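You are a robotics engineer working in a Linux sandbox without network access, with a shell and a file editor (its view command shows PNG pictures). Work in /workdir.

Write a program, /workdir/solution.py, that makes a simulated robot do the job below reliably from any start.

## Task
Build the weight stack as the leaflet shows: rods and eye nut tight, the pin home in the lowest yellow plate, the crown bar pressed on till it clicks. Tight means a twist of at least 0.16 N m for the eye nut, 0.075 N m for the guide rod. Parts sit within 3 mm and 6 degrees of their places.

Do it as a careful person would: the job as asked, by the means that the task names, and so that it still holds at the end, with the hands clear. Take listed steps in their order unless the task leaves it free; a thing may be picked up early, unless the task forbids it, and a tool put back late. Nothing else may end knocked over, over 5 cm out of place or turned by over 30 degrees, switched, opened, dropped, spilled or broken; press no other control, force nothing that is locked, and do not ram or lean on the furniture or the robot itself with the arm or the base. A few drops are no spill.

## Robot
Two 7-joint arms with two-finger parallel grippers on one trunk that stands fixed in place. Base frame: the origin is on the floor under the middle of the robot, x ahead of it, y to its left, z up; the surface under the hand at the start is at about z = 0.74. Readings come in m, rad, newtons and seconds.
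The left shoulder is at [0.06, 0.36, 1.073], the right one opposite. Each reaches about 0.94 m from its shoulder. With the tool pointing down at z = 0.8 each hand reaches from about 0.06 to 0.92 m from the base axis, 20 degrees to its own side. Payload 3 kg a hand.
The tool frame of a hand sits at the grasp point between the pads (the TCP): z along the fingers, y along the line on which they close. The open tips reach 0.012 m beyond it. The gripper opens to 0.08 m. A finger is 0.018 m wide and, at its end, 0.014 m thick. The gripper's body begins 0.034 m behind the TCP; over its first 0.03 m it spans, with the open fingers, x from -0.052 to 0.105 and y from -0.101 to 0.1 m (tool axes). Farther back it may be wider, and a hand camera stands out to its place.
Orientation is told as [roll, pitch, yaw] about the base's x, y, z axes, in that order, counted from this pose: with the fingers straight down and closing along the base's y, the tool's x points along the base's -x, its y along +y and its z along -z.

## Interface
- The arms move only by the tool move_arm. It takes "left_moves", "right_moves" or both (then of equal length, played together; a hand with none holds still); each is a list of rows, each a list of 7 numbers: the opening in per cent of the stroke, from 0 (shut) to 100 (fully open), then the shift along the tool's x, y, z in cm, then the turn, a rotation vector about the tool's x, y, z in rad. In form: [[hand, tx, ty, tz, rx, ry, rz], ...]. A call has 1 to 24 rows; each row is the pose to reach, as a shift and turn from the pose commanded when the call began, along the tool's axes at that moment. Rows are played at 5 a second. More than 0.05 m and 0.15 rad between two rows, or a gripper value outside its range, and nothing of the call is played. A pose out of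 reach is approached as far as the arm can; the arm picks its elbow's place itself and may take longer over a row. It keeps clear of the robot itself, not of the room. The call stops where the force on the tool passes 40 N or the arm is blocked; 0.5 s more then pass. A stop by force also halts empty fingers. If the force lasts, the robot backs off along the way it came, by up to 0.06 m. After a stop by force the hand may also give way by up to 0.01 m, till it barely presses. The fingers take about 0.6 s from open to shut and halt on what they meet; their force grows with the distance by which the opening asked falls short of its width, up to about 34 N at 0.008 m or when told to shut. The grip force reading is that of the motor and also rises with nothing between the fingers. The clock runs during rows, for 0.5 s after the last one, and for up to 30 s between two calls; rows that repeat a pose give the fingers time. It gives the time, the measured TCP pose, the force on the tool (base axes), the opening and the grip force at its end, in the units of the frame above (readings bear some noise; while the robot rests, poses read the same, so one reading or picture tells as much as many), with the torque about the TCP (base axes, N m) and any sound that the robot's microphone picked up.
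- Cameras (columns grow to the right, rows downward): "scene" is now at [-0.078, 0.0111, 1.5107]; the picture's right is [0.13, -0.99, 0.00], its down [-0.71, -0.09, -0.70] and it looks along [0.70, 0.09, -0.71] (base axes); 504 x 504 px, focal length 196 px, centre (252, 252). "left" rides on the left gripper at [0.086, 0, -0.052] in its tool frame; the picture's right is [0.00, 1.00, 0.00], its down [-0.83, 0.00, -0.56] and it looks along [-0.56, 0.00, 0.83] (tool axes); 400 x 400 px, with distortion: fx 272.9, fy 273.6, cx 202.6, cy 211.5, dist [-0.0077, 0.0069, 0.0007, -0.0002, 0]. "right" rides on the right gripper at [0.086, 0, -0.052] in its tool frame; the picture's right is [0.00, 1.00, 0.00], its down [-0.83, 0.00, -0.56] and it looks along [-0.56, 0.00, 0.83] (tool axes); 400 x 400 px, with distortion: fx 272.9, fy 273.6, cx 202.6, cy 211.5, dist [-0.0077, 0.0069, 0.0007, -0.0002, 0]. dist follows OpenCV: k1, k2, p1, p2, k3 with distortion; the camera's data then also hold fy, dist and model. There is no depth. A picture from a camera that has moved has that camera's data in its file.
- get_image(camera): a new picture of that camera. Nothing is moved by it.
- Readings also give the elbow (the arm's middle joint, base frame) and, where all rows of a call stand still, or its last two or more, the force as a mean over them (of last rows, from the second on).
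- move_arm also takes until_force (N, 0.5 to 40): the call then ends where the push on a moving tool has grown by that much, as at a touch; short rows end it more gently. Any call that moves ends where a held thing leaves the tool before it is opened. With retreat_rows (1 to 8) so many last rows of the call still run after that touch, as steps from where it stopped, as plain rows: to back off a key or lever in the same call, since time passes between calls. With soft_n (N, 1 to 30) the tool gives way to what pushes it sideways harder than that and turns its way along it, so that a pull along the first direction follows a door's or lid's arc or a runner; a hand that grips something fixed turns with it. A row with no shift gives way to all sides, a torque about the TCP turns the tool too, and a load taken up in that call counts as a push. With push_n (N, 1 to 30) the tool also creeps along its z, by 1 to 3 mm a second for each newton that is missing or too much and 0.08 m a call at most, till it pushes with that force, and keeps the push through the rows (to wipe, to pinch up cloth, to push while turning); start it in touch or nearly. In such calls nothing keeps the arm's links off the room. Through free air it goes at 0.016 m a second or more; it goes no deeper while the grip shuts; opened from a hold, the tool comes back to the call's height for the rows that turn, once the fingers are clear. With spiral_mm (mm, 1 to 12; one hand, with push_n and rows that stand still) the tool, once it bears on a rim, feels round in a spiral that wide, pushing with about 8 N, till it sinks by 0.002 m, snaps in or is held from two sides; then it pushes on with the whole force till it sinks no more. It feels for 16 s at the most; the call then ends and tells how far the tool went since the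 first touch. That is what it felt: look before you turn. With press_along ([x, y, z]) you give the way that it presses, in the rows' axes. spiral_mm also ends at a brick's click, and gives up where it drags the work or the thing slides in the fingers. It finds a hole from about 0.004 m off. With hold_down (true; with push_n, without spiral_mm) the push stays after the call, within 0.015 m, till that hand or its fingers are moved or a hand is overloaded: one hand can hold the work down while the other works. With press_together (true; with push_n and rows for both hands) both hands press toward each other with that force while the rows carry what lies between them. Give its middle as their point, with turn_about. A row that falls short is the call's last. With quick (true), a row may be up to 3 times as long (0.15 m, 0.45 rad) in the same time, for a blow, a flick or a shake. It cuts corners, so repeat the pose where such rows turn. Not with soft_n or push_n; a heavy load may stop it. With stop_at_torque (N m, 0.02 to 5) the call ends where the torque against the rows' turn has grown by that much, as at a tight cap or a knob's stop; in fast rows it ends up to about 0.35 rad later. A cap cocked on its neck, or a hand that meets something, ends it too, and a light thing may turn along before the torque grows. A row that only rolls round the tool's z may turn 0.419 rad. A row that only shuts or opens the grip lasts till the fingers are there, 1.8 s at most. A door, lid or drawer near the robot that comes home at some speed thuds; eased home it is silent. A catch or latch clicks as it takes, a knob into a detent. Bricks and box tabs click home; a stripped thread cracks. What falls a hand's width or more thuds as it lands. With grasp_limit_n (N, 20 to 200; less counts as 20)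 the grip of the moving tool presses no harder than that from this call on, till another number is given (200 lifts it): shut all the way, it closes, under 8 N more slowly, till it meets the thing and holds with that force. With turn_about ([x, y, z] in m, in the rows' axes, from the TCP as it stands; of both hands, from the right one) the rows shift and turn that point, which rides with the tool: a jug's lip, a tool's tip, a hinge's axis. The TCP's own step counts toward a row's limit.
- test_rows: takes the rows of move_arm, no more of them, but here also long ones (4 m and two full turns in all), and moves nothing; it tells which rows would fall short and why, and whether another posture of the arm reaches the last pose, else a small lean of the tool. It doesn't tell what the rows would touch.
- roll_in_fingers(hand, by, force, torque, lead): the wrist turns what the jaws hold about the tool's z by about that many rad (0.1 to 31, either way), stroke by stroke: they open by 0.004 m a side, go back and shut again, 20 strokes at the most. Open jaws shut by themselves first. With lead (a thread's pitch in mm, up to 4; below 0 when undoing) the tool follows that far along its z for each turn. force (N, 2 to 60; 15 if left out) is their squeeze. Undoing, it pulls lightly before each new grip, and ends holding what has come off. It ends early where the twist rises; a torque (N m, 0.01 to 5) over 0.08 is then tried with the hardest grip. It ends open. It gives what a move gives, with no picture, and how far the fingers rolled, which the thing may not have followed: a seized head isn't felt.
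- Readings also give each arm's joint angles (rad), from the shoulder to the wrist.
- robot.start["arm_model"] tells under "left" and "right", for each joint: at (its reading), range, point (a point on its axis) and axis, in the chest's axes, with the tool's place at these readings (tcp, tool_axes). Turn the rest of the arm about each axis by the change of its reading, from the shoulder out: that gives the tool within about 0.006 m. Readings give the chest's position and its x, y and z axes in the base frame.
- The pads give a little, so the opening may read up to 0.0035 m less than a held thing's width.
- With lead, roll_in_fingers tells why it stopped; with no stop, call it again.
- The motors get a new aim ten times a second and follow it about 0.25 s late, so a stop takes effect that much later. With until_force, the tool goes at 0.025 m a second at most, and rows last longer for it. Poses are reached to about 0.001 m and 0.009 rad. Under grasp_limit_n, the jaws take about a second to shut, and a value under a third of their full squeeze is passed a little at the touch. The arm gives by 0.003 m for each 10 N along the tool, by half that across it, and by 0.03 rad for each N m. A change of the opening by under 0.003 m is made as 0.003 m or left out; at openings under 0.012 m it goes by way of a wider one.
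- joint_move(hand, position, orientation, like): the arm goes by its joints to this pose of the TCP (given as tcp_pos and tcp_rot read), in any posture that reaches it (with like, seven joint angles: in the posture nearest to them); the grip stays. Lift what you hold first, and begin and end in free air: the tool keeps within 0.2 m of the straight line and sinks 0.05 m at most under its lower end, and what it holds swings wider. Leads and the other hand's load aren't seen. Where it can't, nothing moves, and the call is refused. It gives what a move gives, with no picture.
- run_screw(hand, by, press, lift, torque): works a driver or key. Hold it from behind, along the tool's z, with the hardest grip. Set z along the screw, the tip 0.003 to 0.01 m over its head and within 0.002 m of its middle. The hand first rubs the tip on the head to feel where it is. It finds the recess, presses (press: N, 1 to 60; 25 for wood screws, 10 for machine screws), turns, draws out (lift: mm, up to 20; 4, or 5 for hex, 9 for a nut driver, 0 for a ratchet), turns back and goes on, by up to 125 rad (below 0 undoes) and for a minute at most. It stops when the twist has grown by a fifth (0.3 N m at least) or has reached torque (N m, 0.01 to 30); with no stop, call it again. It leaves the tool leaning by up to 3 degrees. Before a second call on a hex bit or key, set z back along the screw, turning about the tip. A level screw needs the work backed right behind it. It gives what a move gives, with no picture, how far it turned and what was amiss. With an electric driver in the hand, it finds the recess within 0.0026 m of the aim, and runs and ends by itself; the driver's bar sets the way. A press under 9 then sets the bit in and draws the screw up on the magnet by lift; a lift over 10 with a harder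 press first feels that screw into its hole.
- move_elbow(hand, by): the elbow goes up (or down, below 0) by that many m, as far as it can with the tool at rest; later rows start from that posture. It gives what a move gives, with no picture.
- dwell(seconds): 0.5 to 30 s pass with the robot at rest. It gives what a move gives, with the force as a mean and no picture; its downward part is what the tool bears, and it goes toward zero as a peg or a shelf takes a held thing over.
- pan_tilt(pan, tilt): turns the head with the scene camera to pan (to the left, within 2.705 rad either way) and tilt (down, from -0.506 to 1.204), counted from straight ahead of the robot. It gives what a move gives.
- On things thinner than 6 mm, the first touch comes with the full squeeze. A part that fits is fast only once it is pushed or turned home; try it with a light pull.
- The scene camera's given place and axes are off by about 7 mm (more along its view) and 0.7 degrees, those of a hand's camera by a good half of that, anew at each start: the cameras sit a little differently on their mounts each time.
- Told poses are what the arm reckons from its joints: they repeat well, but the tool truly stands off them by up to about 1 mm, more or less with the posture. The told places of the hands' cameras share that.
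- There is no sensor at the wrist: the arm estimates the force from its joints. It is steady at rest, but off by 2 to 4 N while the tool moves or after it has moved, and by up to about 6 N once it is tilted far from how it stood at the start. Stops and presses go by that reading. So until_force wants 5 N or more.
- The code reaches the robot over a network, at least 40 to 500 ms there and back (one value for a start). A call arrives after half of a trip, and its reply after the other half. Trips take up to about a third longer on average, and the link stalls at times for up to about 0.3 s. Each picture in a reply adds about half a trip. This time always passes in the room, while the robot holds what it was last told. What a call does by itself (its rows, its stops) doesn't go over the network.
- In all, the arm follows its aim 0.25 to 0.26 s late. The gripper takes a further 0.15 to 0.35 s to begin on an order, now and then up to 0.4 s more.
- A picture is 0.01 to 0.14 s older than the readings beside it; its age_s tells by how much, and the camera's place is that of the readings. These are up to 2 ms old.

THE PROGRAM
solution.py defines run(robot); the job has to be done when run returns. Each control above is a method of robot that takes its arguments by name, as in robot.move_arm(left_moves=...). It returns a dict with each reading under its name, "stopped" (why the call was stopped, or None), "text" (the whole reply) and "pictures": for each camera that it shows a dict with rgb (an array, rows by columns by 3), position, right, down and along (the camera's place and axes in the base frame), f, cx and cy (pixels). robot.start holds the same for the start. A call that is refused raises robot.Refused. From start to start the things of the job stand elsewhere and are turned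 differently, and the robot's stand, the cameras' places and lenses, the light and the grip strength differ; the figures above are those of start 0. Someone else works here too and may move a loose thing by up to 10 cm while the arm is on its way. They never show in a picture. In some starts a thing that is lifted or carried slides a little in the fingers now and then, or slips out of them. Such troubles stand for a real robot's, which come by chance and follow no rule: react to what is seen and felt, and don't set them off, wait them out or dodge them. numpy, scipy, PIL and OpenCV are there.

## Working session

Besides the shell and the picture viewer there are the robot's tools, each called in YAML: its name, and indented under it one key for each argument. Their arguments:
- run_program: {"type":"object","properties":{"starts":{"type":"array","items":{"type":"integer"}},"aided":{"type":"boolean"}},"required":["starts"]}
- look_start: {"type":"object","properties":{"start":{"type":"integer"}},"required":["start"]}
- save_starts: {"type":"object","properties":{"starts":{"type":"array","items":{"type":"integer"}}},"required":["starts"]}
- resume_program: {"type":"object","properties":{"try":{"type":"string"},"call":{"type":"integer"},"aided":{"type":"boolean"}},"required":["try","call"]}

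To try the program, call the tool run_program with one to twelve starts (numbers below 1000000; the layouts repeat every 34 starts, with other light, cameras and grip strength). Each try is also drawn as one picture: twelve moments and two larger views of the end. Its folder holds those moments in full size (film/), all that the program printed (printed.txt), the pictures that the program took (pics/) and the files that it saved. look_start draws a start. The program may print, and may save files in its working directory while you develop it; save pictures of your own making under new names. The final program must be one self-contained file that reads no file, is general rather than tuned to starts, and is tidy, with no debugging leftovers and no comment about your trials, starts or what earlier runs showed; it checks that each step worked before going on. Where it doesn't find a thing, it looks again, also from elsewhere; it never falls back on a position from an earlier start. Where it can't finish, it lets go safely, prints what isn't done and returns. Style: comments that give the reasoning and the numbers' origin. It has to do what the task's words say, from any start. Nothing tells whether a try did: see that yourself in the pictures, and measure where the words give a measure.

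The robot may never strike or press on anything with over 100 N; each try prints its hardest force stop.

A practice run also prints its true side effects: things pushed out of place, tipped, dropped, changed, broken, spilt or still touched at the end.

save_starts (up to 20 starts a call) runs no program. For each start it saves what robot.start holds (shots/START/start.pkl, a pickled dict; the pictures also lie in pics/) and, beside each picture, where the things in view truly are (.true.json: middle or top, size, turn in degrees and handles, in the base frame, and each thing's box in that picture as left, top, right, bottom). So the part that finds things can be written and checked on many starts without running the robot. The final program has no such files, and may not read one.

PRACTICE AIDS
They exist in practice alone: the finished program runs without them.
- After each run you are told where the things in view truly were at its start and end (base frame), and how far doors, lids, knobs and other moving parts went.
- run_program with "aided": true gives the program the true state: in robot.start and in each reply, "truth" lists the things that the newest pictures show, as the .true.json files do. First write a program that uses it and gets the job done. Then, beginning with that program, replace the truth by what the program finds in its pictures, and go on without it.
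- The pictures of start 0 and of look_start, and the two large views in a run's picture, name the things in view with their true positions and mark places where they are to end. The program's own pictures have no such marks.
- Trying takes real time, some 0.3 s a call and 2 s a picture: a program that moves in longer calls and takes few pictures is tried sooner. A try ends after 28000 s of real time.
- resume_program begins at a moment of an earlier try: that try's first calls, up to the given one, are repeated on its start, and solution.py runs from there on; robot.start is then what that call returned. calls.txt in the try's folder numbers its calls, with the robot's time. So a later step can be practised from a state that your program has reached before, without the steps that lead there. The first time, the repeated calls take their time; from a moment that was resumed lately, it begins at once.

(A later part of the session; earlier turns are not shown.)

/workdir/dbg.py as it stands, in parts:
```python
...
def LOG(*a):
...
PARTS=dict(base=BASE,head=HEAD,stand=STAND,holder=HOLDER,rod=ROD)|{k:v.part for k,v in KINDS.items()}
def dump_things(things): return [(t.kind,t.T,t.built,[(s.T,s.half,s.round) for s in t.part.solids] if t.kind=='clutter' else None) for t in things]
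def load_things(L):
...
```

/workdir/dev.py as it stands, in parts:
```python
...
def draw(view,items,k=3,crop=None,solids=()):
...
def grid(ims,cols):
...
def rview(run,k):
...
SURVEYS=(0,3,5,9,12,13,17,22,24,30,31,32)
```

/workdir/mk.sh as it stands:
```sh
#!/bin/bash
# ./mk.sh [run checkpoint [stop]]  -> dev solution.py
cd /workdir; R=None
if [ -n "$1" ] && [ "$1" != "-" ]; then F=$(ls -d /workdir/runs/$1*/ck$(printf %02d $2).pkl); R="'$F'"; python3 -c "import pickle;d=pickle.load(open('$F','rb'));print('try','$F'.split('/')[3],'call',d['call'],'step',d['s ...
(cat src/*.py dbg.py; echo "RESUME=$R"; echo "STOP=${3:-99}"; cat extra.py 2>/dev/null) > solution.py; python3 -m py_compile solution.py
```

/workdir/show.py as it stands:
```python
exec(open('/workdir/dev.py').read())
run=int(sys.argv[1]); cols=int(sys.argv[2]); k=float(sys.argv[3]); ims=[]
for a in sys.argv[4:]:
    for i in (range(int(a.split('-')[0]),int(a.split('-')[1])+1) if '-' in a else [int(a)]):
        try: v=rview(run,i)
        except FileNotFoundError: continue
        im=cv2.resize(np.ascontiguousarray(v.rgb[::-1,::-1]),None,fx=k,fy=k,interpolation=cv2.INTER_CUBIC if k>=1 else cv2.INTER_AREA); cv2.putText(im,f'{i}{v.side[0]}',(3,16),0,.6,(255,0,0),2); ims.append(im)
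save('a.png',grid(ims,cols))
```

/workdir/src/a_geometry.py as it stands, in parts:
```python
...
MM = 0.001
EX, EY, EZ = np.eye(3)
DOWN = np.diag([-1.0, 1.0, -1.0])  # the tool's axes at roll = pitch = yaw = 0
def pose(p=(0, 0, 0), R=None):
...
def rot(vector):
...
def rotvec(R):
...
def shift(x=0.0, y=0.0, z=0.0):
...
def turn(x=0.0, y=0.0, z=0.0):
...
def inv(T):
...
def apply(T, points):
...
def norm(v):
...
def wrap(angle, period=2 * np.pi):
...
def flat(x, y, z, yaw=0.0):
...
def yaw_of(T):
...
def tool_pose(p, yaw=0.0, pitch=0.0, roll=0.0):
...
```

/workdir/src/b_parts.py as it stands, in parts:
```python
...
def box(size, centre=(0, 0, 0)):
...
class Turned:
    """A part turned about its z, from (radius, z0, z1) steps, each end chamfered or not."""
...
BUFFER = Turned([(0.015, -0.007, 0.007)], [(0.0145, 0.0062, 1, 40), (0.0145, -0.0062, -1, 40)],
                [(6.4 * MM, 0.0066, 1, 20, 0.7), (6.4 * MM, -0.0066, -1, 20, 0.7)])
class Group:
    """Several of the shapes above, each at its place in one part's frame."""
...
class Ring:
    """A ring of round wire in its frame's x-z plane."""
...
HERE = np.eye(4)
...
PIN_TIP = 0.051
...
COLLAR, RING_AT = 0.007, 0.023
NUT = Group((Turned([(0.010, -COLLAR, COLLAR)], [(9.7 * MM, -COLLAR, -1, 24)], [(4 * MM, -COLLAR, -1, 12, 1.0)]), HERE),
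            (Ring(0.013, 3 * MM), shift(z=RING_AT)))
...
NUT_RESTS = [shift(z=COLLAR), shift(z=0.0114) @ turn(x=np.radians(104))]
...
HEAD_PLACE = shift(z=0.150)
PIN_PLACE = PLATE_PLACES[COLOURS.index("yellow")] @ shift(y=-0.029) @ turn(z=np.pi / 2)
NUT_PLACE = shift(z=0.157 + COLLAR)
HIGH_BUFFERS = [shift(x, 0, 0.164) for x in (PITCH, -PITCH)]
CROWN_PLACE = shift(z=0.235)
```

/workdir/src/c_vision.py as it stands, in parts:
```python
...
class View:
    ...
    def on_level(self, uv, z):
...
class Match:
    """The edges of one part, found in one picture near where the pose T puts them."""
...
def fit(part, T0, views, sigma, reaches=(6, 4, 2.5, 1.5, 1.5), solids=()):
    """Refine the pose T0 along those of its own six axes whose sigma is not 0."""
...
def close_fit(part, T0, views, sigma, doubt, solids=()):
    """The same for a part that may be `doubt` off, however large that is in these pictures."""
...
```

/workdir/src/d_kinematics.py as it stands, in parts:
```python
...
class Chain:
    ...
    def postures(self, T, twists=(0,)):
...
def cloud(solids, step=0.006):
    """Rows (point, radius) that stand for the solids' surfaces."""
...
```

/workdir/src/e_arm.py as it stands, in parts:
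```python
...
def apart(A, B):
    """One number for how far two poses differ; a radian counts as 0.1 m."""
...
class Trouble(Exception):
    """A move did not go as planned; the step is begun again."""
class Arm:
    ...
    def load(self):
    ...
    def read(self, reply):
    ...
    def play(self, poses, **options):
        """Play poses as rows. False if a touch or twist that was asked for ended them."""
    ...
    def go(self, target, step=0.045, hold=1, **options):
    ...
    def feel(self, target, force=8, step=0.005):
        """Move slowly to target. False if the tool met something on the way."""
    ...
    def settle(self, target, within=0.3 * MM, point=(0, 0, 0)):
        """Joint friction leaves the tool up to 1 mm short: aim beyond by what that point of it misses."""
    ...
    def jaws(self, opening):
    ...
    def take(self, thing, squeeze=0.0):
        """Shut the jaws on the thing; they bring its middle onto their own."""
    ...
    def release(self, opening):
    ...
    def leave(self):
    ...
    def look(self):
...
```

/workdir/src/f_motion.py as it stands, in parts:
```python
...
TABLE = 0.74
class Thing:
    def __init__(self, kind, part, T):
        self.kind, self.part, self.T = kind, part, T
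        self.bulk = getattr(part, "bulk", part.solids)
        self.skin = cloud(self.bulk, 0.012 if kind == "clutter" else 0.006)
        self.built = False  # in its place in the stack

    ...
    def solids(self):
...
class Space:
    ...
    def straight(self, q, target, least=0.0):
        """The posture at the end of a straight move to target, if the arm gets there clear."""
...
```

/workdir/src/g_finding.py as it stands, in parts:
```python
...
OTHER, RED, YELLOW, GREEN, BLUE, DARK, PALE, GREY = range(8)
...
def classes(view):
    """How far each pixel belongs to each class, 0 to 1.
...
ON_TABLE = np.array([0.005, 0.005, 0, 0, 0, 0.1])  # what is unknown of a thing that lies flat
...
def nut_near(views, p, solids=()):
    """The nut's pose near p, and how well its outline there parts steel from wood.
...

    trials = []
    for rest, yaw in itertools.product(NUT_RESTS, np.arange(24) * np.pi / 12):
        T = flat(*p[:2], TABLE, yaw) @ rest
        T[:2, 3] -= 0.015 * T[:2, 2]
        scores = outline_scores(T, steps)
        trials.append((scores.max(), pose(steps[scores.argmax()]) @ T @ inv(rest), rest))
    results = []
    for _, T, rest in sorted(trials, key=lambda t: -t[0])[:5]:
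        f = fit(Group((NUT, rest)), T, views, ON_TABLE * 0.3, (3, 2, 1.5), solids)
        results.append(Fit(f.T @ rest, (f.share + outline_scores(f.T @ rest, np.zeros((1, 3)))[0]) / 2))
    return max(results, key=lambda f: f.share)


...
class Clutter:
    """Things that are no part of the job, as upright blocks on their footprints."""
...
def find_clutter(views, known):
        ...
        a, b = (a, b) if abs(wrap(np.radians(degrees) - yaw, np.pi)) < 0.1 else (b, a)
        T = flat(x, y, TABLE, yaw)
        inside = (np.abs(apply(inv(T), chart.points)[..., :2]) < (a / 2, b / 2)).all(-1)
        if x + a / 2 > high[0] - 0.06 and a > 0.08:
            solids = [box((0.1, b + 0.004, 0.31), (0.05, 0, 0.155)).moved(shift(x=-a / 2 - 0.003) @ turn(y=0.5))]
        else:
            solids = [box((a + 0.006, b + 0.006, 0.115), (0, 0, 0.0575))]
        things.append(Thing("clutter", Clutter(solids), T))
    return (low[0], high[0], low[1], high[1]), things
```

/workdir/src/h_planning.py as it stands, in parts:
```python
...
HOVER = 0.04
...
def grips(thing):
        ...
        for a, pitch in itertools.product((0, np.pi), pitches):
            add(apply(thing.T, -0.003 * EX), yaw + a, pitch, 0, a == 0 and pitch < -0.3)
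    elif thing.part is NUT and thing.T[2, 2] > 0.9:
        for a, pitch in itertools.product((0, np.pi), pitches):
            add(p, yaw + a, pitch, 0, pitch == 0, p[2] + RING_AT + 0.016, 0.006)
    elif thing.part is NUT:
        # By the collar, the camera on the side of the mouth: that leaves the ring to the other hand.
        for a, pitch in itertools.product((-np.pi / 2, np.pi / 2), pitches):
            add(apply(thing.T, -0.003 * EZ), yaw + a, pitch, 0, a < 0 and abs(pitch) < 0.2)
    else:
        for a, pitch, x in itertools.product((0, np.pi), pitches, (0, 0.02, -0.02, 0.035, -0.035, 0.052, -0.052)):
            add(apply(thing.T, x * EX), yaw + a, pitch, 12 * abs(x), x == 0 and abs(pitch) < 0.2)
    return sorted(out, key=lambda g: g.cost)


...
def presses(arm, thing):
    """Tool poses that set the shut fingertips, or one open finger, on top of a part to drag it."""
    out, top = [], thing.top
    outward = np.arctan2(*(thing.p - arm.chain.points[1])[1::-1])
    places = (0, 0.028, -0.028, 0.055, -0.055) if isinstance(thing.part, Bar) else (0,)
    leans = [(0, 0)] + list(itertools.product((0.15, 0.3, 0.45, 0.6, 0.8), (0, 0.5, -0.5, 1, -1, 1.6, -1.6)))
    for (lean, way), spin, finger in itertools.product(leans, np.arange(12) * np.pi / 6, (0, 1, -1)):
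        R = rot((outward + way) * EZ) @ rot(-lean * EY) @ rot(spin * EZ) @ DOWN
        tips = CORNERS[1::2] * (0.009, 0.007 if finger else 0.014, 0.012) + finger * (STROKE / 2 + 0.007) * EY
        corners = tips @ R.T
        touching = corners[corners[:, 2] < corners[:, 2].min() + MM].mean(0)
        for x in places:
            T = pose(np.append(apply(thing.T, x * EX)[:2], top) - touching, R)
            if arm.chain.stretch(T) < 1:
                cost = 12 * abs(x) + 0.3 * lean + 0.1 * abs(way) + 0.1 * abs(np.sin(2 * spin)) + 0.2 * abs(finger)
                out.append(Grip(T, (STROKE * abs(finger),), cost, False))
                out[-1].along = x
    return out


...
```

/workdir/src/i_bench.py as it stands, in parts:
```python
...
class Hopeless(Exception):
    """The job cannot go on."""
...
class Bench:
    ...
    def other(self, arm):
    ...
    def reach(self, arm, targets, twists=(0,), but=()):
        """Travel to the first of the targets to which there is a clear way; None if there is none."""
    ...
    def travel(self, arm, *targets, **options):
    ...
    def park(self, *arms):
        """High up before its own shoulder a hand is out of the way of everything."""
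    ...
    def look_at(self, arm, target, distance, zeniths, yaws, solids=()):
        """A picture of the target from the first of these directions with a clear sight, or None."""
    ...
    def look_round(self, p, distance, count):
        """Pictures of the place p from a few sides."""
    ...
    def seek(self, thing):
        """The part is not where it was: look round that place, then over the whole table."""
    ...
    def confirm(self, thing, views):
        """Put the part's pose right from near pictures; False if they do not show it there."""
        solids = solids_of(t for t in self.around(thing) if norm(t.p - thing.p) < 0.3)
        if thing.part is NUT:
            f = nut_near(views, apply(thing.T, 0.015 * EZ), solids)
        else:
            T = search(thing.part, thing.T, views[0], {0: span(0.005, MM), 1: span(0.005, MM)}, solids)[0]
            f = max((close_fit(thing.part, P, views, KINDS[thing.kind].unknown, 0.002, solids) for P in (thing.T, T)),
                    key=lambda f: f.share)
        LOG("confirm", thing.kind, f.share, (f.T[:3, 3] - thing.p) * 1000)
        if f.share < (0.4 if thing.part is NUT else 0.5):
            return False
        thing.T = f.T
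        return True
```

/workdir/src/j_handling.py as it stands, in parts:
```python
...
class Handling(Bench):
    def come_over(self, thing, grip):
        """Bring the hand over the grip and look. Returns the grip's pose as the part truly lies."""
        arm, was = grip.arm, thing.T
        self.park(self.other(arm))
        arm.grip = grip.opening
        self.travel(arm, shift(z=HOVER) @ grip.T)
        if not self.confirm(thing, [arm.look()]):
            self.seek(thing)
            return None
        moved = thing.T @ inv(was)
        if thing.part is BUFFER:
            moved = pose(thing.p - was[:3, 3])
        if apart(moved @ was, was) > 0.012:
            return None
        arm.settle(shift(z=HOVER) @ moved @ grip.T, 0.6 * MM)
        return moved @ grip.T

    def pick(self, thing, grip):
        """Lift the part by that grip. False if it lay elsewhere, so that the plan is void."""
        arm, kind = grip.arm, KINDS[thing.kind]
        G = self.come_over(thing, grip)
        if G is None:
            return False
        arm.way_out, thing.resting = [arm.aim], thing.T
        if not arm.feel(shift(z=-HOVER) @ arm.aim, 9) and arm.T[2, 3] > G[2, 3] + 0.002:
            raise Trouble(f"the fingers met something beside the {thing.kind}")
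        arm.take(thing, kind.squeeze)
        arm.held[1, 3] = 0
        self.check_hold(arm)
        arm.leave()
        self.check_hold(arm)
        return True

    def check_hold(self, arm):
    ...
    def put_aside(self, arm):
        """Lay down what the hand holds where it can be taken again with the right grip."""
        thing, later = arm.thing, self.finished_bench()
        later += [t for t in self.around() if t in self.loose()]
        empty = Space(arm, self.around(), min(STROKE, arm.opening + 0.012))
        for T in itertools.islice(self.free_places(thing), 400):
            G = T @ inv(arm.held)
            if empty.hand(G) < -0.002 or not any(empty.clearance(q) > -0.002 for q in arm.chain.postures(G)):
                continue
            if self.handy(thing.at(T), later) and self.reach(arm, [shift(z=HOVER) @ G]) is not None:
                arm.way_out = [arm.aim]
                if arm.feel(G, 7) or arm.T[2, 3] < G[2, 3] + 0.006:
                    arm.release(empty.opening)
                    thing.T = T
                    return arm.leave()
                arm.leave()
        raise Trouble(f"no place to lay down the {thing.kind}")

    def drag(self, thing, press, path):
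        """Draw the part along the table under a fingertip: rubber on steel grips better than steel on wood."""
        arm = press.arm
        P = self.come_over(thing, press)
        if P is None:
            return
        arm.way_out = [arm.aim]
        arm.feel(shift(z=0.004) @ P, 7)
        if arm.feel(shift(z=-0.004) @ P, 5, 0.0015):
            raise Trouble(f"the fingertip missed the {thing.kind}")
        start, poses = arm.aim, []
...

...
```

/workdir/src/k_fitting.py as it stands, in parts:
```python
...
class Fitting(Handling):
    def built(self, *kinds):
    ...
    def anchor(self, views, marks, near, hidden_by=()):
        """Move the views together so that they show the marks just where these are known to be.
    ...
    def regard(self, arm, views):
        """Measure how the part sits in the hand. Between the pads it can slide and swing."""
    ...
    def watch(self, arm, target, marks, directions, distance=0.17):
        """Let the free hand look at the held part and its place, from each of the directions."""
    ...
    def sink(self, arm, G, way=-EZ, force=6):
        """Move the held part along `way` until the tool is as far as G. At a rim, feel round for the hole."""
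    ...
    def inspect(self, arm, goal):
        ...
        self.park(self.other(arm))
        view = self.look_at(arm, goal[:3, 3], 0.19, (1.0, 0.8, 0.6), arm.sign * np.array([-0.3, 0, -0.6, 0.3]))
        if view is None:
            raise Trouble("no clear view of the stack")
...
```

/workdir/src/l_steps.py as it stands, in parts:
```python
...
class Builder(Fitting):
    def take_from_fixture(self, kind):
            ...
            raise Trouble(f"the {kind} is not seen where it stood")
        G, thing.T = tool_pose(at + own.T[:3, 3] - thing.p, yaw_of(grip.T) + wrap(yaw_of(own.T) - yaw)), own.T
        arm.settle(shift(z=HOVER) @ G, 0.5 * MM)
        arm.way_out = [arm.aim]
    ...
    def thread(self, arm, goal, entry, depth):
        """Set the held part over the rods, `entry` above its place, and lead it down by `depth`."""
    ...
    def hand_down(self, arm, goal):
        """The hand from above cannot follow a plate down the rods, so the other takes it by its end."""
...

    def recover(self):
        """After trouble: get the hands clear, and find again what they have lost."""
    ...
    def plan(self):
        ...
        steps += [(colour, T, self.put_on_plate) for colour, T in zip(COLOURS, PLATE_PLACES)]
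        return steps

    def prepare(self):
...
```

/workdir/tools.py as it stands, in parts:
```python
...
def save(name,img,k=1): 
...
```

View /workdir/runs/024_start1/film.png

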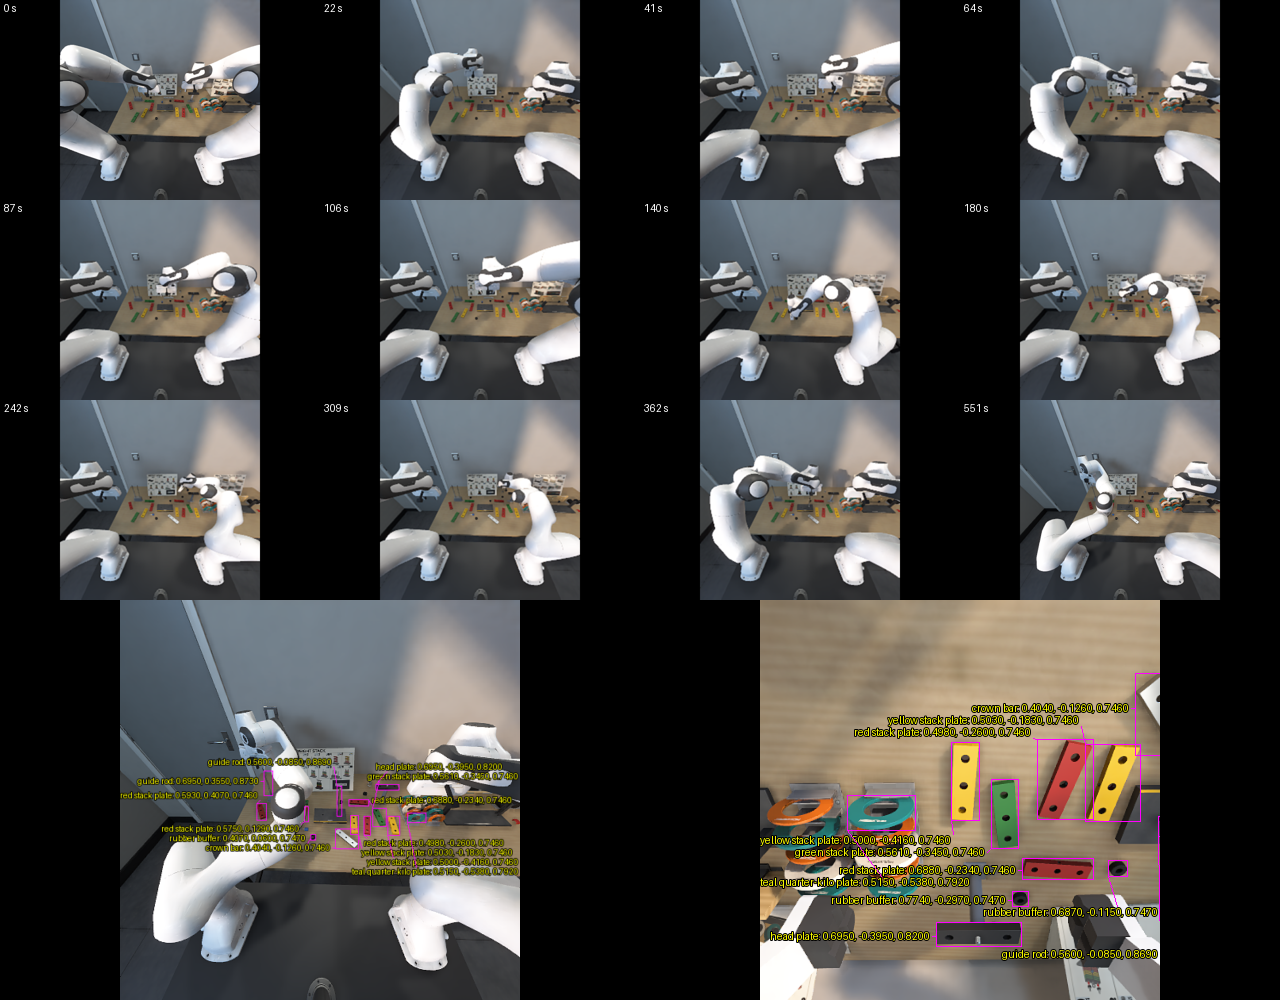

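```bash
cd /workdir && python3 show.py 24 5 0.65 32-36 39 41-44
```

```text
(no output)
```

View /workdir/tmp/a.png

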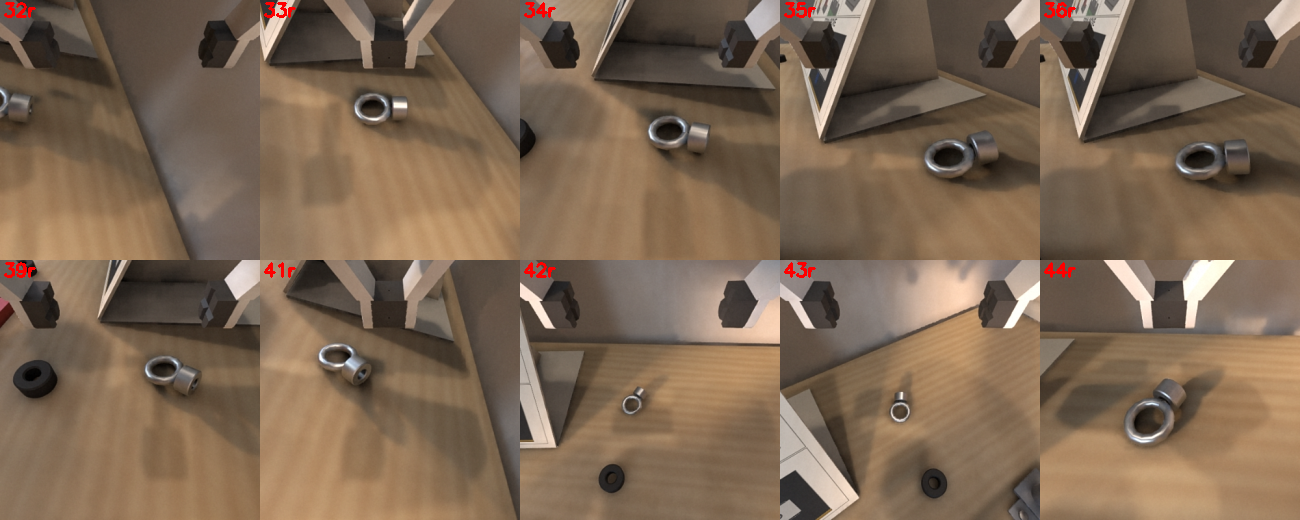

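```bash
cd /workdir && cat > tmp/n1.py <<'E'
exec(open('/workdir/dev.py').read())
V={k:rview(24,k) for k in range(32,47)}
p=np.array([.893,-.285,.75])
ref=nut_near([V[k] for k in (36,37,39,41)],p); print(ref.T[:3,3],np.degrees(np.arctan2(ref.T[1,2],ref.T[0,2])),ref.share)
ims=[]
for k in range(36,42):
    t=time.time(); f=nut_near([V[k]],apply(ref.T,.015*EZ)); print(k,(f.T[:3,3]-ref.T[:3,3])*1000,np.degrees(np.arctan2(f.T[1,2],f.T[0,2])),f.share,time.time()-t,norm(V[k].eye-p))
    ims.append(draw(V[k],[(NUT,f.T)],crop=210))
for k in range(36,42): ims.append(draw(V[k],[(NUT,ref.T)],crop=210))
for k in range(36,42):
    v=V[k]; c=classes(v); w=copy.copy(v); w.rgb=(np.dstack([c[...,GREY],c[...,PALE],c[...,OTHER]])*255).astype('u1'); ims.append(draw(w,[(NUT,ref.T)],crop=210))
save('a.png',grid(ims,6))
E
python3 tmp/n1.py
```

```text
[ 0.8937 -0.291   0.7514] 138.02438110190545 0.56715345
36 [2.9127 3.9302 0.    ] 149.1374157233011 0.5638347 0.15453243255615234 0.12289435392758659
37 [3.2377 6.1494 0.    ] 160.6557360956232 0.5424671 0.143660306930542 0.14682807771747775
38 [3.6641 7.0511 0.    ] 163.1990558243082 0.5194753 0.16150259971618652 0.14560600255476366
39 [2.7119 3.3982 0.    ] 152.17206798516918 0.6638201 0.1489715576171875 0.14932827627244022
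40 [2.4388 4.0501 0.    ] 149.8276264433544 0.48187852 0.16030573844909668 0.1451385994864592
41 [2.4405 4.238  0.    ] 149.3855834150782 0.5063836 0.1506359577178955 0.14850966143211414
```

View /workdir/tmp/a.png

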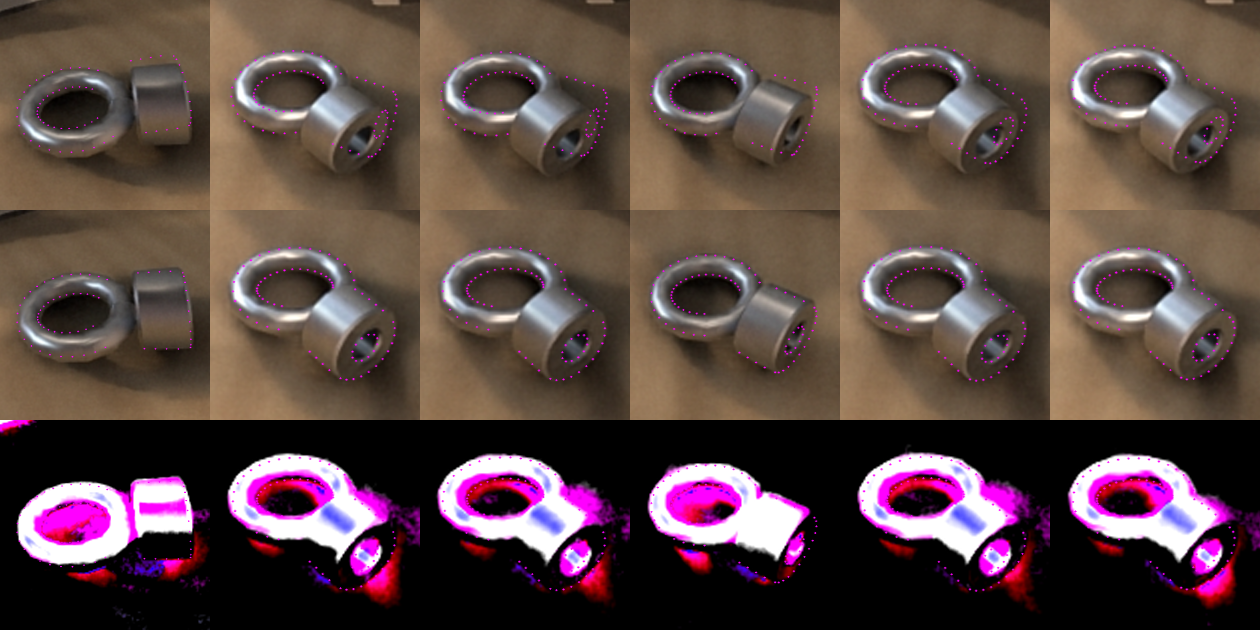

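```bash
cd /workdir && cat > tmp/n2.py <<'E'
exec(open('/workdir/dev.py').read())
V={k:rview(24,k) for k in range(32,47)}
p=np.array([.893,-.285,.75])
ref=nut_near([V[k] for k in (36,37,39,41)],p).T
vs=[V[k] for k in (36,37,39,41)]
def nut(R,w,at,c,r=.010): return Group((Turned([(r,-c,c)],[(r-.0003,-c,-1,24)],[(4*MM,-c,-1,12,1.0)]),HERE),(Ring(R,w),shift(z=at)))
res=[]
for R,w,at,c in itertools.product((.012,.0125,.013),(.003,.0035,.004),(.022,.023,.024),(.006,.007,.008)):
    f=fit(nut(R,w,at,c),ref,vs,[.002]*3+[.05]*3,(4,3,2,1.5,1.5)); res.append((f.share,R,w,at,c,f.T[2,3],np.degrees(np.arccos(f.T[2,2]))))
for r in sorted(res)[::-1][:8]: print(np.array(r))
E
python3 tmp/n2.py
```

```text
[  0.6828   0.012    0.003    0.024    0.006    0.7531 104.3306]
[  0.6796   0.012    0.003    0.023    0.007    0.7528 104.2366]
[  0.671    0.013    0.003    0.022    0.007    0.7524 105.2357]
[  0.6645   0.013    0.003    0.023    0.006    0.7525 104.9577]
[  0.6634   0.013    0.003    0.024    0.006    0.7522 105.6698]
[  0.657    0.0125   0.003    0.024    0.006    0.7531 105.0484]
[  0.6548   0.013    0.003    0.023    0.007    0.7523 106.0538]
[  0.6505   0.0125   0.003    0.023    0.007    0.7525 105.7195]
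```

```bash
cd /workdir && python3 - <<'E'
def sub(f,a,b,n=1):
    s=open(f).read(); assert s.count(a)>=1,(f,a); open(f,'w').write(s.replace(a,b,n))
sub('src/g_finding.py','''    for _, T, rest in sorted(trials, key=lambda t: -t[0])[:5]:
        f = fit(Group((NUT, rest)), T, views, ON_TABLE * 0.3, (3, 2, 1.5), solids)
''','''    for _, T, rest in sorted(trials, key=lambda t: -t[0])[:6]:
        f = close_fit(Group((NUT, rest)), T, views, (0.003, 0.003, 0.0007, 0, 0, 0.15), 0.003, solids)
''')
E
python3 tmp/n1.py; cat tmp/t6.py | head -40
```

```text
[ 0.8937 -0.2911  0.7514] 141.89689510685545 0.59523976
36 [ 2.5737  2.4071 -1.2742] 146.99705560020402 0.7067511 0.1994032859802246 0.12289435392758659
37 [ 2.8215  6.6021 -1.1437] 158.86593724842734 0.5742358 0.18099737167358398 0.14682807771747775
38 [-0.1088  0.1481  0.6025] 137.2850340189888 0.55917174 0.18713998794555664 0.14560600255476366
39 [ 0.978   1.3965 -0.3649] 144.9010481028617 0.6906042 0.18205928802490234 0.14932827627244022
40 [-0.0491  0.7036  0.1194] 137.8621382623195 0.57575464 0.18805551528930664 0.1451385994864592
41 [0.0292 0.0718 0.7813] 137.46448330567958 0.5715971 0.18232488632202148 0.14850966143211414
exec(open('dev.py').read())
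def world(s):
    V,tr,st,cal=calibrated(s); V=V[:16]
    W=[Thing('base',BASE,cal['left'][1])]
    H=find_fixture(V,FULL_STAND,.143,(.13,.036))@PERCHED; Ho=find_fixture(V,FULL_HOLDER,.06,(.1,.036))
    W+=[Thing('head',HEAD,H),Thing('stand',STAND,shift(z=-.136)@H),Thing('holder',HOLDER,Ho)]+[Thing('rod',ROD,Ho@T) for T in RACKED]
    W+=find_loose(V,[k for k in KINDS.values() if k.name!='nut'],W)
    tb,cl=find_clutter(V,W); W+=cl
    W+=find_loose(V,[KINDS['nut']],W,(tb[0]+.02,tb[1]-.06,H[1,3]-.12,tb[3]-.02))
    return W,tb,V,tr
def plan_view(W,bg=None,k=1):
    im=np.zeros((310*k,510*k,3),'u1') if bg is None else cv2.resize(bg,None,fx=k,fy=k)
    col=dict(red=(255,60,60),yellow=(255,255,0),green=(0,255,0),clutter=(255,0,255),nut=(0,255,255),pin=(80,80,255))
    for t in W:
        for so in t.solids():
            c=(apply(so.T,CORNERS*so.half)[:,:2]-AREA[::2])/CELL*k
            cv2.polylines(im,[cv2.convexHull(c[:,::-1].round().astype('i4'))],True,col.get(t.kind,(255,160,0)),1)
    return im[::-1,::-1]
if __name__=='__main__':
    ims=[]
    for s in SURVEYS:
        t0=time.time(); W,tb,V,tr=world(s); b=W[0].p
        print(s,len(W),[np.array(t.all) for t in W if t.kind=='nut'],'missing',[k for k in KINDS if sum(t.kind==k for t in W)!=KINDS[k].count],'min',round(min(t.share for t in W if t.kind in KINDS and t.kind!='nut'),2),'nut',[(round(t.share,2),round(1000*norm((t.T@shift(z=.016))[:2,3]-x['centre'][:2])),round(np.degrees(wrap(yaw_of(t.T)-np.radians(x['yaw']),np.pi)))) for t in W if t.kind=='nut' for x in tr_of(tr,'nut')],round(time.time()-t0))
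        pickle.dump(([(t.kind,t.T,[(x.T,x.half) for x in t.part.solids]) for t in W],tb),open(f'tmp/w{s}.pkl','wb'))
        #,solids=solids_of(t for t in W[:6] if t.top>.77))
        ims+=[draw(v,[(NUT,W[-1].T)],crop=160) for v in (best_views(V,W[-1].p,2)*2)[:2]]
    save('a.png',grid(ims,8))
```

```bash
cd /workdir && python3 - <<'E'
exec(open('/workdir/dev.py').read())
d=pickle.load(open('runs/024_start1/ck01.pkl','rb')); print(np.array(d['table']),np.array(d['kit']))
for s in SURVEYS:
    W,tb=pickle.load(open(f'tmp/w{s}.pkl','rb')); b=W[0][1][:3,3]; print(s,b[:2],np.array(tb)-b[[0,0,1,1]])
v=rview(24,42); print(v.on_level(np.array([[200,399-130.],[100,399-131],[300,399-128]]),.74))
E
```

```text
[ 0.237  1.02  -0.72   0.537] [ 0.257   0.96   -0.5242  0.517 ]
0 [0.61   0.1099] [-0.328   0.461  -0.8299  0.5741]
3 [0.5592 0.0103] [-0.3222  0.4638 -0.7303  0.5777]
5 [ 0.5602 -0.0395] [-0.3262  0.4658 -0.6805  0.5765]
9 [0.5586 0.1607] [-0.3216  0.4704 -0.8807  0.5743]
12 [0.6104 0.1105] [-0.3254  0.4636 -0.8305  0.5765]
13 [0.6586 0.0606] [-0.3286  0.4514 -0.7806  0.5754]
17 [0.5601 0.0593] [-0.3201  0.4659 -0.7793  0.5767]
22 [0.6092 0.1109] [-0.3272  0.4648 -0.8309  0.5761]
24 [0.6613 0.061 ] [-0.3283  0.4487 -0.781   0.575 ]
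30 [0.6606 0.0102] [-0.3276  0.4494 -0.7302  0.5778]
31 [0.6593 0.0607] [-0.3263  0.4507 -0.7807  0.5753]
32 [0.6101 0.1603] [-0.3281  0.4639 -0.8803  0.5777]
[[ 1.0261 -0.3365  0.74  ]
 [ 1.028  -0.4735  0.74  ]
 [ 1.0265 -0.198   0.74  ]]
```

```bash
cd /workdir && python3 - <<'E'
def sub(f,a,b,n=1):
    s=open(f).read(); assert s.count(a)>=1,(f,a); open(f,'w').write(s.replace(a,b,n))
# wall
sub('src/f_motion.py','cloud(self.bulk, 0.012 if kind == "clutter" else 0.006)','cloud(self.bulk, {"clutter": 0.012, "wall": 0.04}.get(kind, 0.006))')
sub('src/g_finding.py','''    return (low[0], high[0], low[1], high[1]), things''','''    things.append(Thing("wall", Clutter([box((MM, 1.5, 0.4), (0, 0, 0.2))]), flat(high[0], 0, TABLE)))
    return (low[0], high[0], low[1], high[1]), things''')
sub('dbg.py',"if t.kind=='clutter' else None","if t.kind in('clutter','wall') else None")
# come_over
s=open('src/j_handling.py').read()
a=s.index("    def come_over("); b=s.index("    def pick(")
s=s[:a]+'''    def come_over(self, thing, grip):
        """Bring the hand over the grip and look. Returns the grip's pose as the part truly lies."""
        arm, was = grip.arm, thing.T
        # Polished steel needs pictures from several sides, and an awkward grip may face away.
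        views = self.look_round(thing.p, 0.18, 2) if thing.part is NUT or not grip.fitting else []
        self.park(self.other(arm))
        arm.grip = grip.opening
        self.travel(arm, shift(z=HOVER) @ grip.T)
        if not self.confirm(thing, views + [arm.look()]):
            self.seek(thing)
            return None
        G = (pose(thing.p - was[:3, 3]) if thing.part is BUFFER else thing.T @ inv(was)) @ grip.T
        space = self.space(arm, thing)
        above = space.straight(arm.q, shift(z=HOVER) @ G, -0.002)
        if apart(G, grip.T) > 0.03 or above is None or space.straight(above, G, -0.002) is None:
            return None
        arm.settle(shift(z=HOVER) @ G, 0.6 * MM)
        return G

'''+s[b:]
s=s.replace('''        arm.feel(shift(z=0.004) @ P, 7)
        if arm.feel(shift(z=-0.004) @ P, 5, 0.0015):''','''        LOG("drag", thing.kind, arm.side, thing.p, path[-1][1][:3, 3], press.opening, press.T[:3, 2])
        if arm.feel(shift(z=0.004) @ P, 7) and arm.feel(shift(z=-0.006) @ P, 5, 0.0015):''')
s=s.replace('''                    arm.release(empty.opening)
''','''                    LOG("put aside", thing.kind, T[:3, 3], yaw_of(T), arm.T[2, 3] - G[2, 3])
                    arm.release(empty.opening)
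''')
open('src/j_handling.py','w').write(s)
sub('src/h_planning.py','''    out, top = [], thing.top
''','''    out, top = [], thing.top
    if thing.part is NUT:  # the finger would slide off its round collar, but it nests in the ring
        thing = thing.at(thing.T @ shift(z=RING_AT + 0.002))
        top = thing.p[2] + 0.003
''')
sub('src/h_planning.py',"a < 0 and abs(pitch) < 0.2)","a < 0 and -0.2 < pitch < 0.4)")
sub('src/i_bench.py','''        if f.share < (0.4 if thing.part is NUT else 0.5):''','''        latest = Match(thing.part, f.T, views[-1], 1.5, solids)
        if f.share < (0.4 if thing.part is NUT else 0.5) or latest.hits < 0.25 * latest.total:''')
sub('src/l_steps.py','''        G, thing.T = tool_pose(at + own.T[:3, 3] - thing.p, yaw_of(grip.T) + wrap(yaw_of(own.T) - yaw)), own.T
''','''        G, thing.T = pose(at + own.T[:3, 3] - thing.p, rot(wrap(yaw_of(own.T) - yaw) * EZ) @ grip.T[:3, :3]), own.T
''')
sub('src/k_fitting.py','''        view = self.look_at(arm, goal[:3, 3], 0.19, (1.0, 0.8, 0.6), arm.sign * np.array([-0.3, 0, -0.6, 0.3]))
''','''        height = goal[2, 3] - self.base.p[2]
        view = self.look_at(arm, goal[:3, 3] - 0.35 * height * EZ, 0.17 + 0.5 * height, (1.0, 0.8, 0.6),
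                            arm.sign * np.array([-0.3, 0, -0.6, 0.3]))
''')
sub('src/l_steps.py','''    def recover(self):''','''    def put_on_head(self, arm, goal):
        # The stem's end, 131 mm down, enters the stack before the plate meets the rods.
        self.sink(arm, self.thread(arm, goal, 0.127, 0.067))
        return self.hand_down(arm, goal)

    def put_in_pin(self, arm, goal):
        pin, way = arm.thing, goal[:3, 0]
        hole, plates = apply(goal, 0.011 * EX), self.built("red", "yellow")[-5:]

        def out_by(length):
            return pose(-length * way) @ goal @ inv(arm.held)

        self.travel(arm, out_by(0.06))
        arm.way_out = [arm.aim]
        arm.settle(out_by(0.046), MM)
        own = arm.look()
        self.anchor([own], plates, hole, pin.at(arm.T @ arm.held).solids())
        self.regard(arm, self.watch(arm, hole - 0.015 * way, plates, [((1.1, 0.9, 0.7), (1.1, 1.3, 0.9))]) + [own])
        self.park(self.other(arm))
        arm.settle(out_by(0.042), point=apply(arm.held, PIN_TIP * EX))
        # The hand's body lets the 40 mm shaft go in by 15; the fingertips push it the rest of the way.
        self.sink(arm, out_by(0.025), way)
        arm.release(0.032)
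        pin.T = goal
        arm.way_out = [pose(0.02 * EZ - 0.035 * way) @ arm.aim]
        arm.leave()
        home = tool_pose((0, 0, 0), yaw_of(goal), -0.8)
        home[:3, 3] = apply(goal, -0.011 * EX) - apply(home, (-0.009, 0, 0.012))
        arm.grip = 0.0
        arm.go(pose(-0.035 * way) @ home, 0.02, hold=3)
        arm.way_out = [arm.aim]
        for _ in range(4):
            done = arm.feel(pose(0.008 * way) @ home, 7, 0.002)
            LOG("pin push", (arm.T[:3, 3] - home[:3, 3]) * 1000, arm.force, done)
            if "click" in arm.text or done:
                break
        arm.leave()

    def pass_nut(self, arm):
        """A lying nut is taken by its collar; turned upright, the other hand can take it by the ring."""
        helper, nut = self.other(arm), arm.thing
        self.park(helper)
        helper.grip = 0.018
        ring_top = shift(z=RING_AT + 0.016)
        places = [flat(self.base.p[0] - back, y, 1.0, yaw) for back in (0.1, 0.18) for y in (0, arm.sign * -0.1)
                  for yaw in np.arange(16) * np.pi / 8]
        for P in sorted(places, key=lambda P: (P @ inv(arm.held))[:3, 2] @ (-0.5, arm.sign, 0)):
            if self.reach(arm, [P @ inv(arm.held)], twists=(0, 1.5, -1.5)) is not None:
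                break
        else:
            raise Trouble("no room to pass the nut over")
        self.check_hold(arm)
        nut.T = arm.T @ arm.held
        G = self.travel(helper, *[shift(z=0.035) @ nut.T @ ring_top @ pose(R=rot(a * EZ) @ DOWN) for a in (0, np.pi)])
        on_nut = inv(nut.T) @ shift(z=-0.035) @ G
        view = helper.look()
        f = close_fit(NUT, nut.T, [view], [0.002] * 3 + [0.1, 0.03, 0.03], 0.003, arm.solids())
        LOG("pass", f.share, (f.T[:3, 3] - nut.p) * 1000, rotvec(inv(nut.T) @ f.T))
        nut.T = f.T
        helper.settle(f.T @ shift(z=0.025) @ on_nut)
        helper.way_out = [helper.aim]
        if not helper.feel(f.T @ shift(z=-0.025) @ inv(f.T) @ helper.aim, 7):
            raise Trouble("the fingers met the nut's ring")
        helper.take(nut)
        self.check_hold(helper)
        arm.thing = None
        arm.jaws(0.034)
        arm.go(arm.aim @ shift(z=-0.06), 0.02)
        helper.leave()
        self.park(arm)
        nut.resting = flat(0, 0, TABLE) @ NUT_RESTS[0]
        return helper

    def screw_on_nut(self, arm, goal):
        if arm.opening > 0.012:
            arm = self.pass_nut(arm)
        nut, marks = arm.thing, self.built("head", "rod")
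        # The wrist winds back first, so that the first stroke can be nearly a whole turn.
        spins = [shift(z=0.012) @ goal @ turn(z=a) for a in np.arange(24) * np.pi / 12]
        wound = [(q[6], k) for k, P in enumerate(spins) for q in arm.chain.postures(P @ inv(arm.held))]
        P = spins[min(w for w in wound if w[0] > arm.chain.low[6] + 0.25)[1]]
        self.travel(arm, shift(z=0.05) @ P @ inv(arm.held))
        arm.way_out = [arm.aim]
        arm.settle(shift(z=0.006) @ P @ inv(arm.held), MM)
        own = arm.look()
        self.anchor([own], marks, P[:3, 3], nut.at(arm.T @ arm.held).solids())
        self.regard(arm, self.watch(arm, P[:3, 3], marks, [((1.2, 1.0), (0.6, 0.9, 0.3, 0))]) + [own])
        arm.settle(shift(z=0.002) @ P @ inv(arm.held), point=apply(arm.held, -COLLAR * EZ))
        arm.feel(shift(z=-0.007) @ arm.aim, 5, 0.0015)
        LOG("nut touch", ((arm.T @ arm.held)[:3, 3] - goal[:3, 3]) * 1000, arm.force, arm.q)
        self.other(arm).look()
        start = arm.aim
        axis = arm.held[:3, 3]
        arm.play([start @ pose(axis) @ turn(z=a) @ pose(-axis) for a in np.linspace(0, 4.8, 25)[1:]], push_n=5)
        LOG("nut turned", ((arm.T @ arm.held)[:3, 3] - goal[:3, 3]) * 1000, arm.force, arm.torque, arm.q)
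        self.other(arm).look()
        raise Hopeless("experiment")

    def press_on_crown(self, arm, goal):
        G = self.thread(arm, goal, 0.015, 0.015)
        for _ in range(5):
            done = arm.feel(shift(z=G[2, 3] - 0.009 - arm.aim[2, 3]) @ arm.aim, 6, 0.0015)
            LOG("crown push", (arm.T[:3, 3] - G[:3, 3]) * 1000, arm.force, done)
            if "click" in arm.text or done:
                break
        thing = arm.thing
        arm.release(0.05)
        thing.T = goal
        arm.way_out = [shift(z=0.05) @ arm.aim]
        arm.leave()

    def recover(self):''')
sub('src/l_steps.py','''        return steps
''','''        steps += [("head", HEAD_PLACE, self.put_on_head), ("pin", PIN_PLACE, self.put_in_pin),
                  ("nut", NUT_PLACE, self.screw_on_nut)]
        steps += [("buffer", T, self.put_on_buffer) for T in HIGH_BUFFERS]
        return steps + [("crown", CROWN_PLACE, self.press_on_crown)]
''')
E
./mk.sh 024_start1 3
```

```text
try 024_start1 call 188 step 1
```

resume_program:
  try: "024_start1"
  call: 188

```text
start 1: the program ran to its end; ended at 914 s after 122 calls; force stops 0; side effects: none; picture: runs/025_start1/film.png
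truly, at the start (base frame, m): red stack plate middle [0.575, 0.129, 0.746], turned -7.0 degrees; red stack plate middle [0.498, -0.26, 0.746], turned -11.0 degrees; red stack plate middle [0.593, 0.407, 0.746], turned 27.0 degrees; red stack plate middle [0.688, -0.234, 0.746], turned -95.0 degrees; yellow stack plate middle [0.503, -0.183, 0.746], turned -4.0 degrees; yellow stack plate middle [0.481, 0.206, 0.746], turned -15.0 degrees; yellow stack plate middle [0.5, -0.416, 0.746], turned 177.0 degrees; green stack plate middle [0.42, 0.303, 0.746], turned 165.0 degrees; green stack plate middle [0.561, -0.345, 0.746], turned 9.0 degrees; green stack plate middle [0.679, 0.172, 0.746], turned -91.0 degrees; head plate middle [0.695, -0.395, 0.82], turned -90.0 degrees; selector pin middle [0.68, -0.003, 0.751], turned -91.0 degrees; rubber buffer middle [0.748, 0.162, 0.747], turned 122.0 degrees; rubber buffer middle [0.407, 0.06, 0.747], turned 146.0 degrees; rubber buffer middle [0.774, -0.297, 0.747], turned 146.0 degrees; rubber buffer middle [0.687, -0.115, 0.747], turned -137.0 degrees
truly, at the end (base frame, m): red stack plate middle [0.575, 0.129, 0.746], turned -7.0 degrees; red stack plate middle [0.498, -0.26, 0.746], turned -11.0 degrees; red stack plate middle [0.593, 0.407, 0.746], turned 27.0 degrees; red stack plate middle [0.688, -0.234, 0.746], turned -95.0 degrees; yellow stack plate middle [0.503, -0.183, 0.746], turned -4.0 degrees; yellow stack plate middle [0.481, 0.206, 0.746], turned -15.0 degrees; yellow stack plate middle [0.5, -0.416, 0.746], turned 177.0 degrees; green stack plate middle [0.42, 0.303, 0.746], turned 165.0 degrees; green stack plate middle [0.561, -0.345, 0.746], turned 9.0 degrees; green stack plate middle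 [0.679, 0.172, 0.746], turned -91.0 degrees; head plate middle [0.695, -0.395, 0.82], turned -90.0 degrees; selector pin middle [0.456, 0.12, 0.751], turned 0.0 degrees; rubber buffer middle [0.748, 0.162, 0.747], turned 122.0 degrees; rubber buffer middle [0.407, 0.06, 0.747], turned 146.0 degrees; rubber buffer middle [0.774, -0.297, 0.747], turned 146.0 degrees; rubber buffer middle [0.38, -0.046, 0.747], turned -138.0 degrees
buffer: the stack is not seen where it stood
buffer: the stack is not seen where it stood
buffer: the stack is not seen where it stood
buffer: the stack is not seen where it stood
buffer: the stack is not seen where it stood
FAILED Hopeless('the buffer could not be put in its place')
```

```bash
cd /workdir; cut -c1-250 runs/025_start1/log.txt | head -34; python3 show.py 25 4 0.8 5-8
```

```text
[188 0s v-1] --- step 1 rod
[192 547s v1] fixture rod 0.9206 0.875 [ 0.858 -0.759  0.556] [ 0.0031 -0.0018 -0.005 ]
[198 558s v1] hold rod left 0.012 29.4
[199 560s v1] hold rod left 0.012 30.1
[202 565s v2] anchor 0.7447 188 [-0.334  0.231  0.347] [-0.0004  0.0007 -0.0015] [0.0903 0.1046 0.2919]
[204 569s v3] anchor 0.8371 221 [ 0.553  0.449 -0.735] [0.0018 0.0001 0.0013] [0.1112 0.1135 0.2139]
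[204 569s v3] regard rod 0.935 123 [ 1.5 -0.9  0.4] [-0.0003 -0.0029  0.0001] [0.1719 0.0517 0.1345] [0.0007 0.0014 0.01  ]
[210 581s v3]    !! move_arm stopped in row 4 (left hand): touch
[210 581s v3] rod touch [-0.001  -0.0004 -0.0032] [ 0.1 -0.5 -2.9]
[211 646s v3]    !! roll_in_fingers fingers rolled: 20.246 | strokes: 7
[212 707s v3]    !! roll_in_fingers fingers rolled: 15.708 | strokes: 6
[213 731s v3]    !! roll_in_fingers fingers rolled: 1.518 | strokes: 3 | stopped: the twist at the wrist rose to the torque asked for
[217 740s v4] anchor 0.7758 223 [ 0.229 -0.62  -1.329] [ 0.0018 -0.0009 -0.0001] [0.335 0.275 0.211]
[217 740s v4] sits rod 0.9091 88 [-0.146 -0.027  1.086] [-0.0078  0.0039 -0.    ] [0.6 1.7 0.5]
[219 742s v4] === checkpoint 4 call 219 cpu 1
[219 742s v4] --- step 2 buffer
[222 751s v5] confirm buffer 0.6935 [0.5   0.072 0.   ]
[227 760s v5] hold buffer right 0.0281 8.7
[228 762s v5] hold buffer right 0.0281 8.9
[232 769s v6] hold buffer right 0.0281 8.8
[233 769s v7] anchor 0 0 [0. 0. 0.] [0. 0. 0.] [inf inf inf]
[234 771s v7] hold buffer right 0.0281 9
[236 779s v7] put aside buffer [ 0.38  -0.049  0.747] 0 0.001203
[240 784s v8] confirm buffer 0.9194 [-0.5  3.7  0. ]
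[245 793s v8] hold buffer right 0.0286 7.4
[246 795s v8] hold buffer right 0.0286 7.2
[250 803s v9] hold buffer right 0.0286 7.7
[251 803s v10] anchor 0 0 [0. 0. 0.] [0. 0. 0.] [inf inf inf]
[252 804s v10] hold buffer right 0.0286 7.5
[254 813s v10] put aside buffer [ 0.38  -0.049  0.747] 0 0.0005012
[258 817s v11] confirm buffer 0.9355 [-0.1  3.5  0. ]
[263 826s v11] hold buffer right 0.0283 7.7
[264 828s v11] hold buffer right 0.0283 7.8
[268 836s v12] hold buffer right 0.0283 7.6
```

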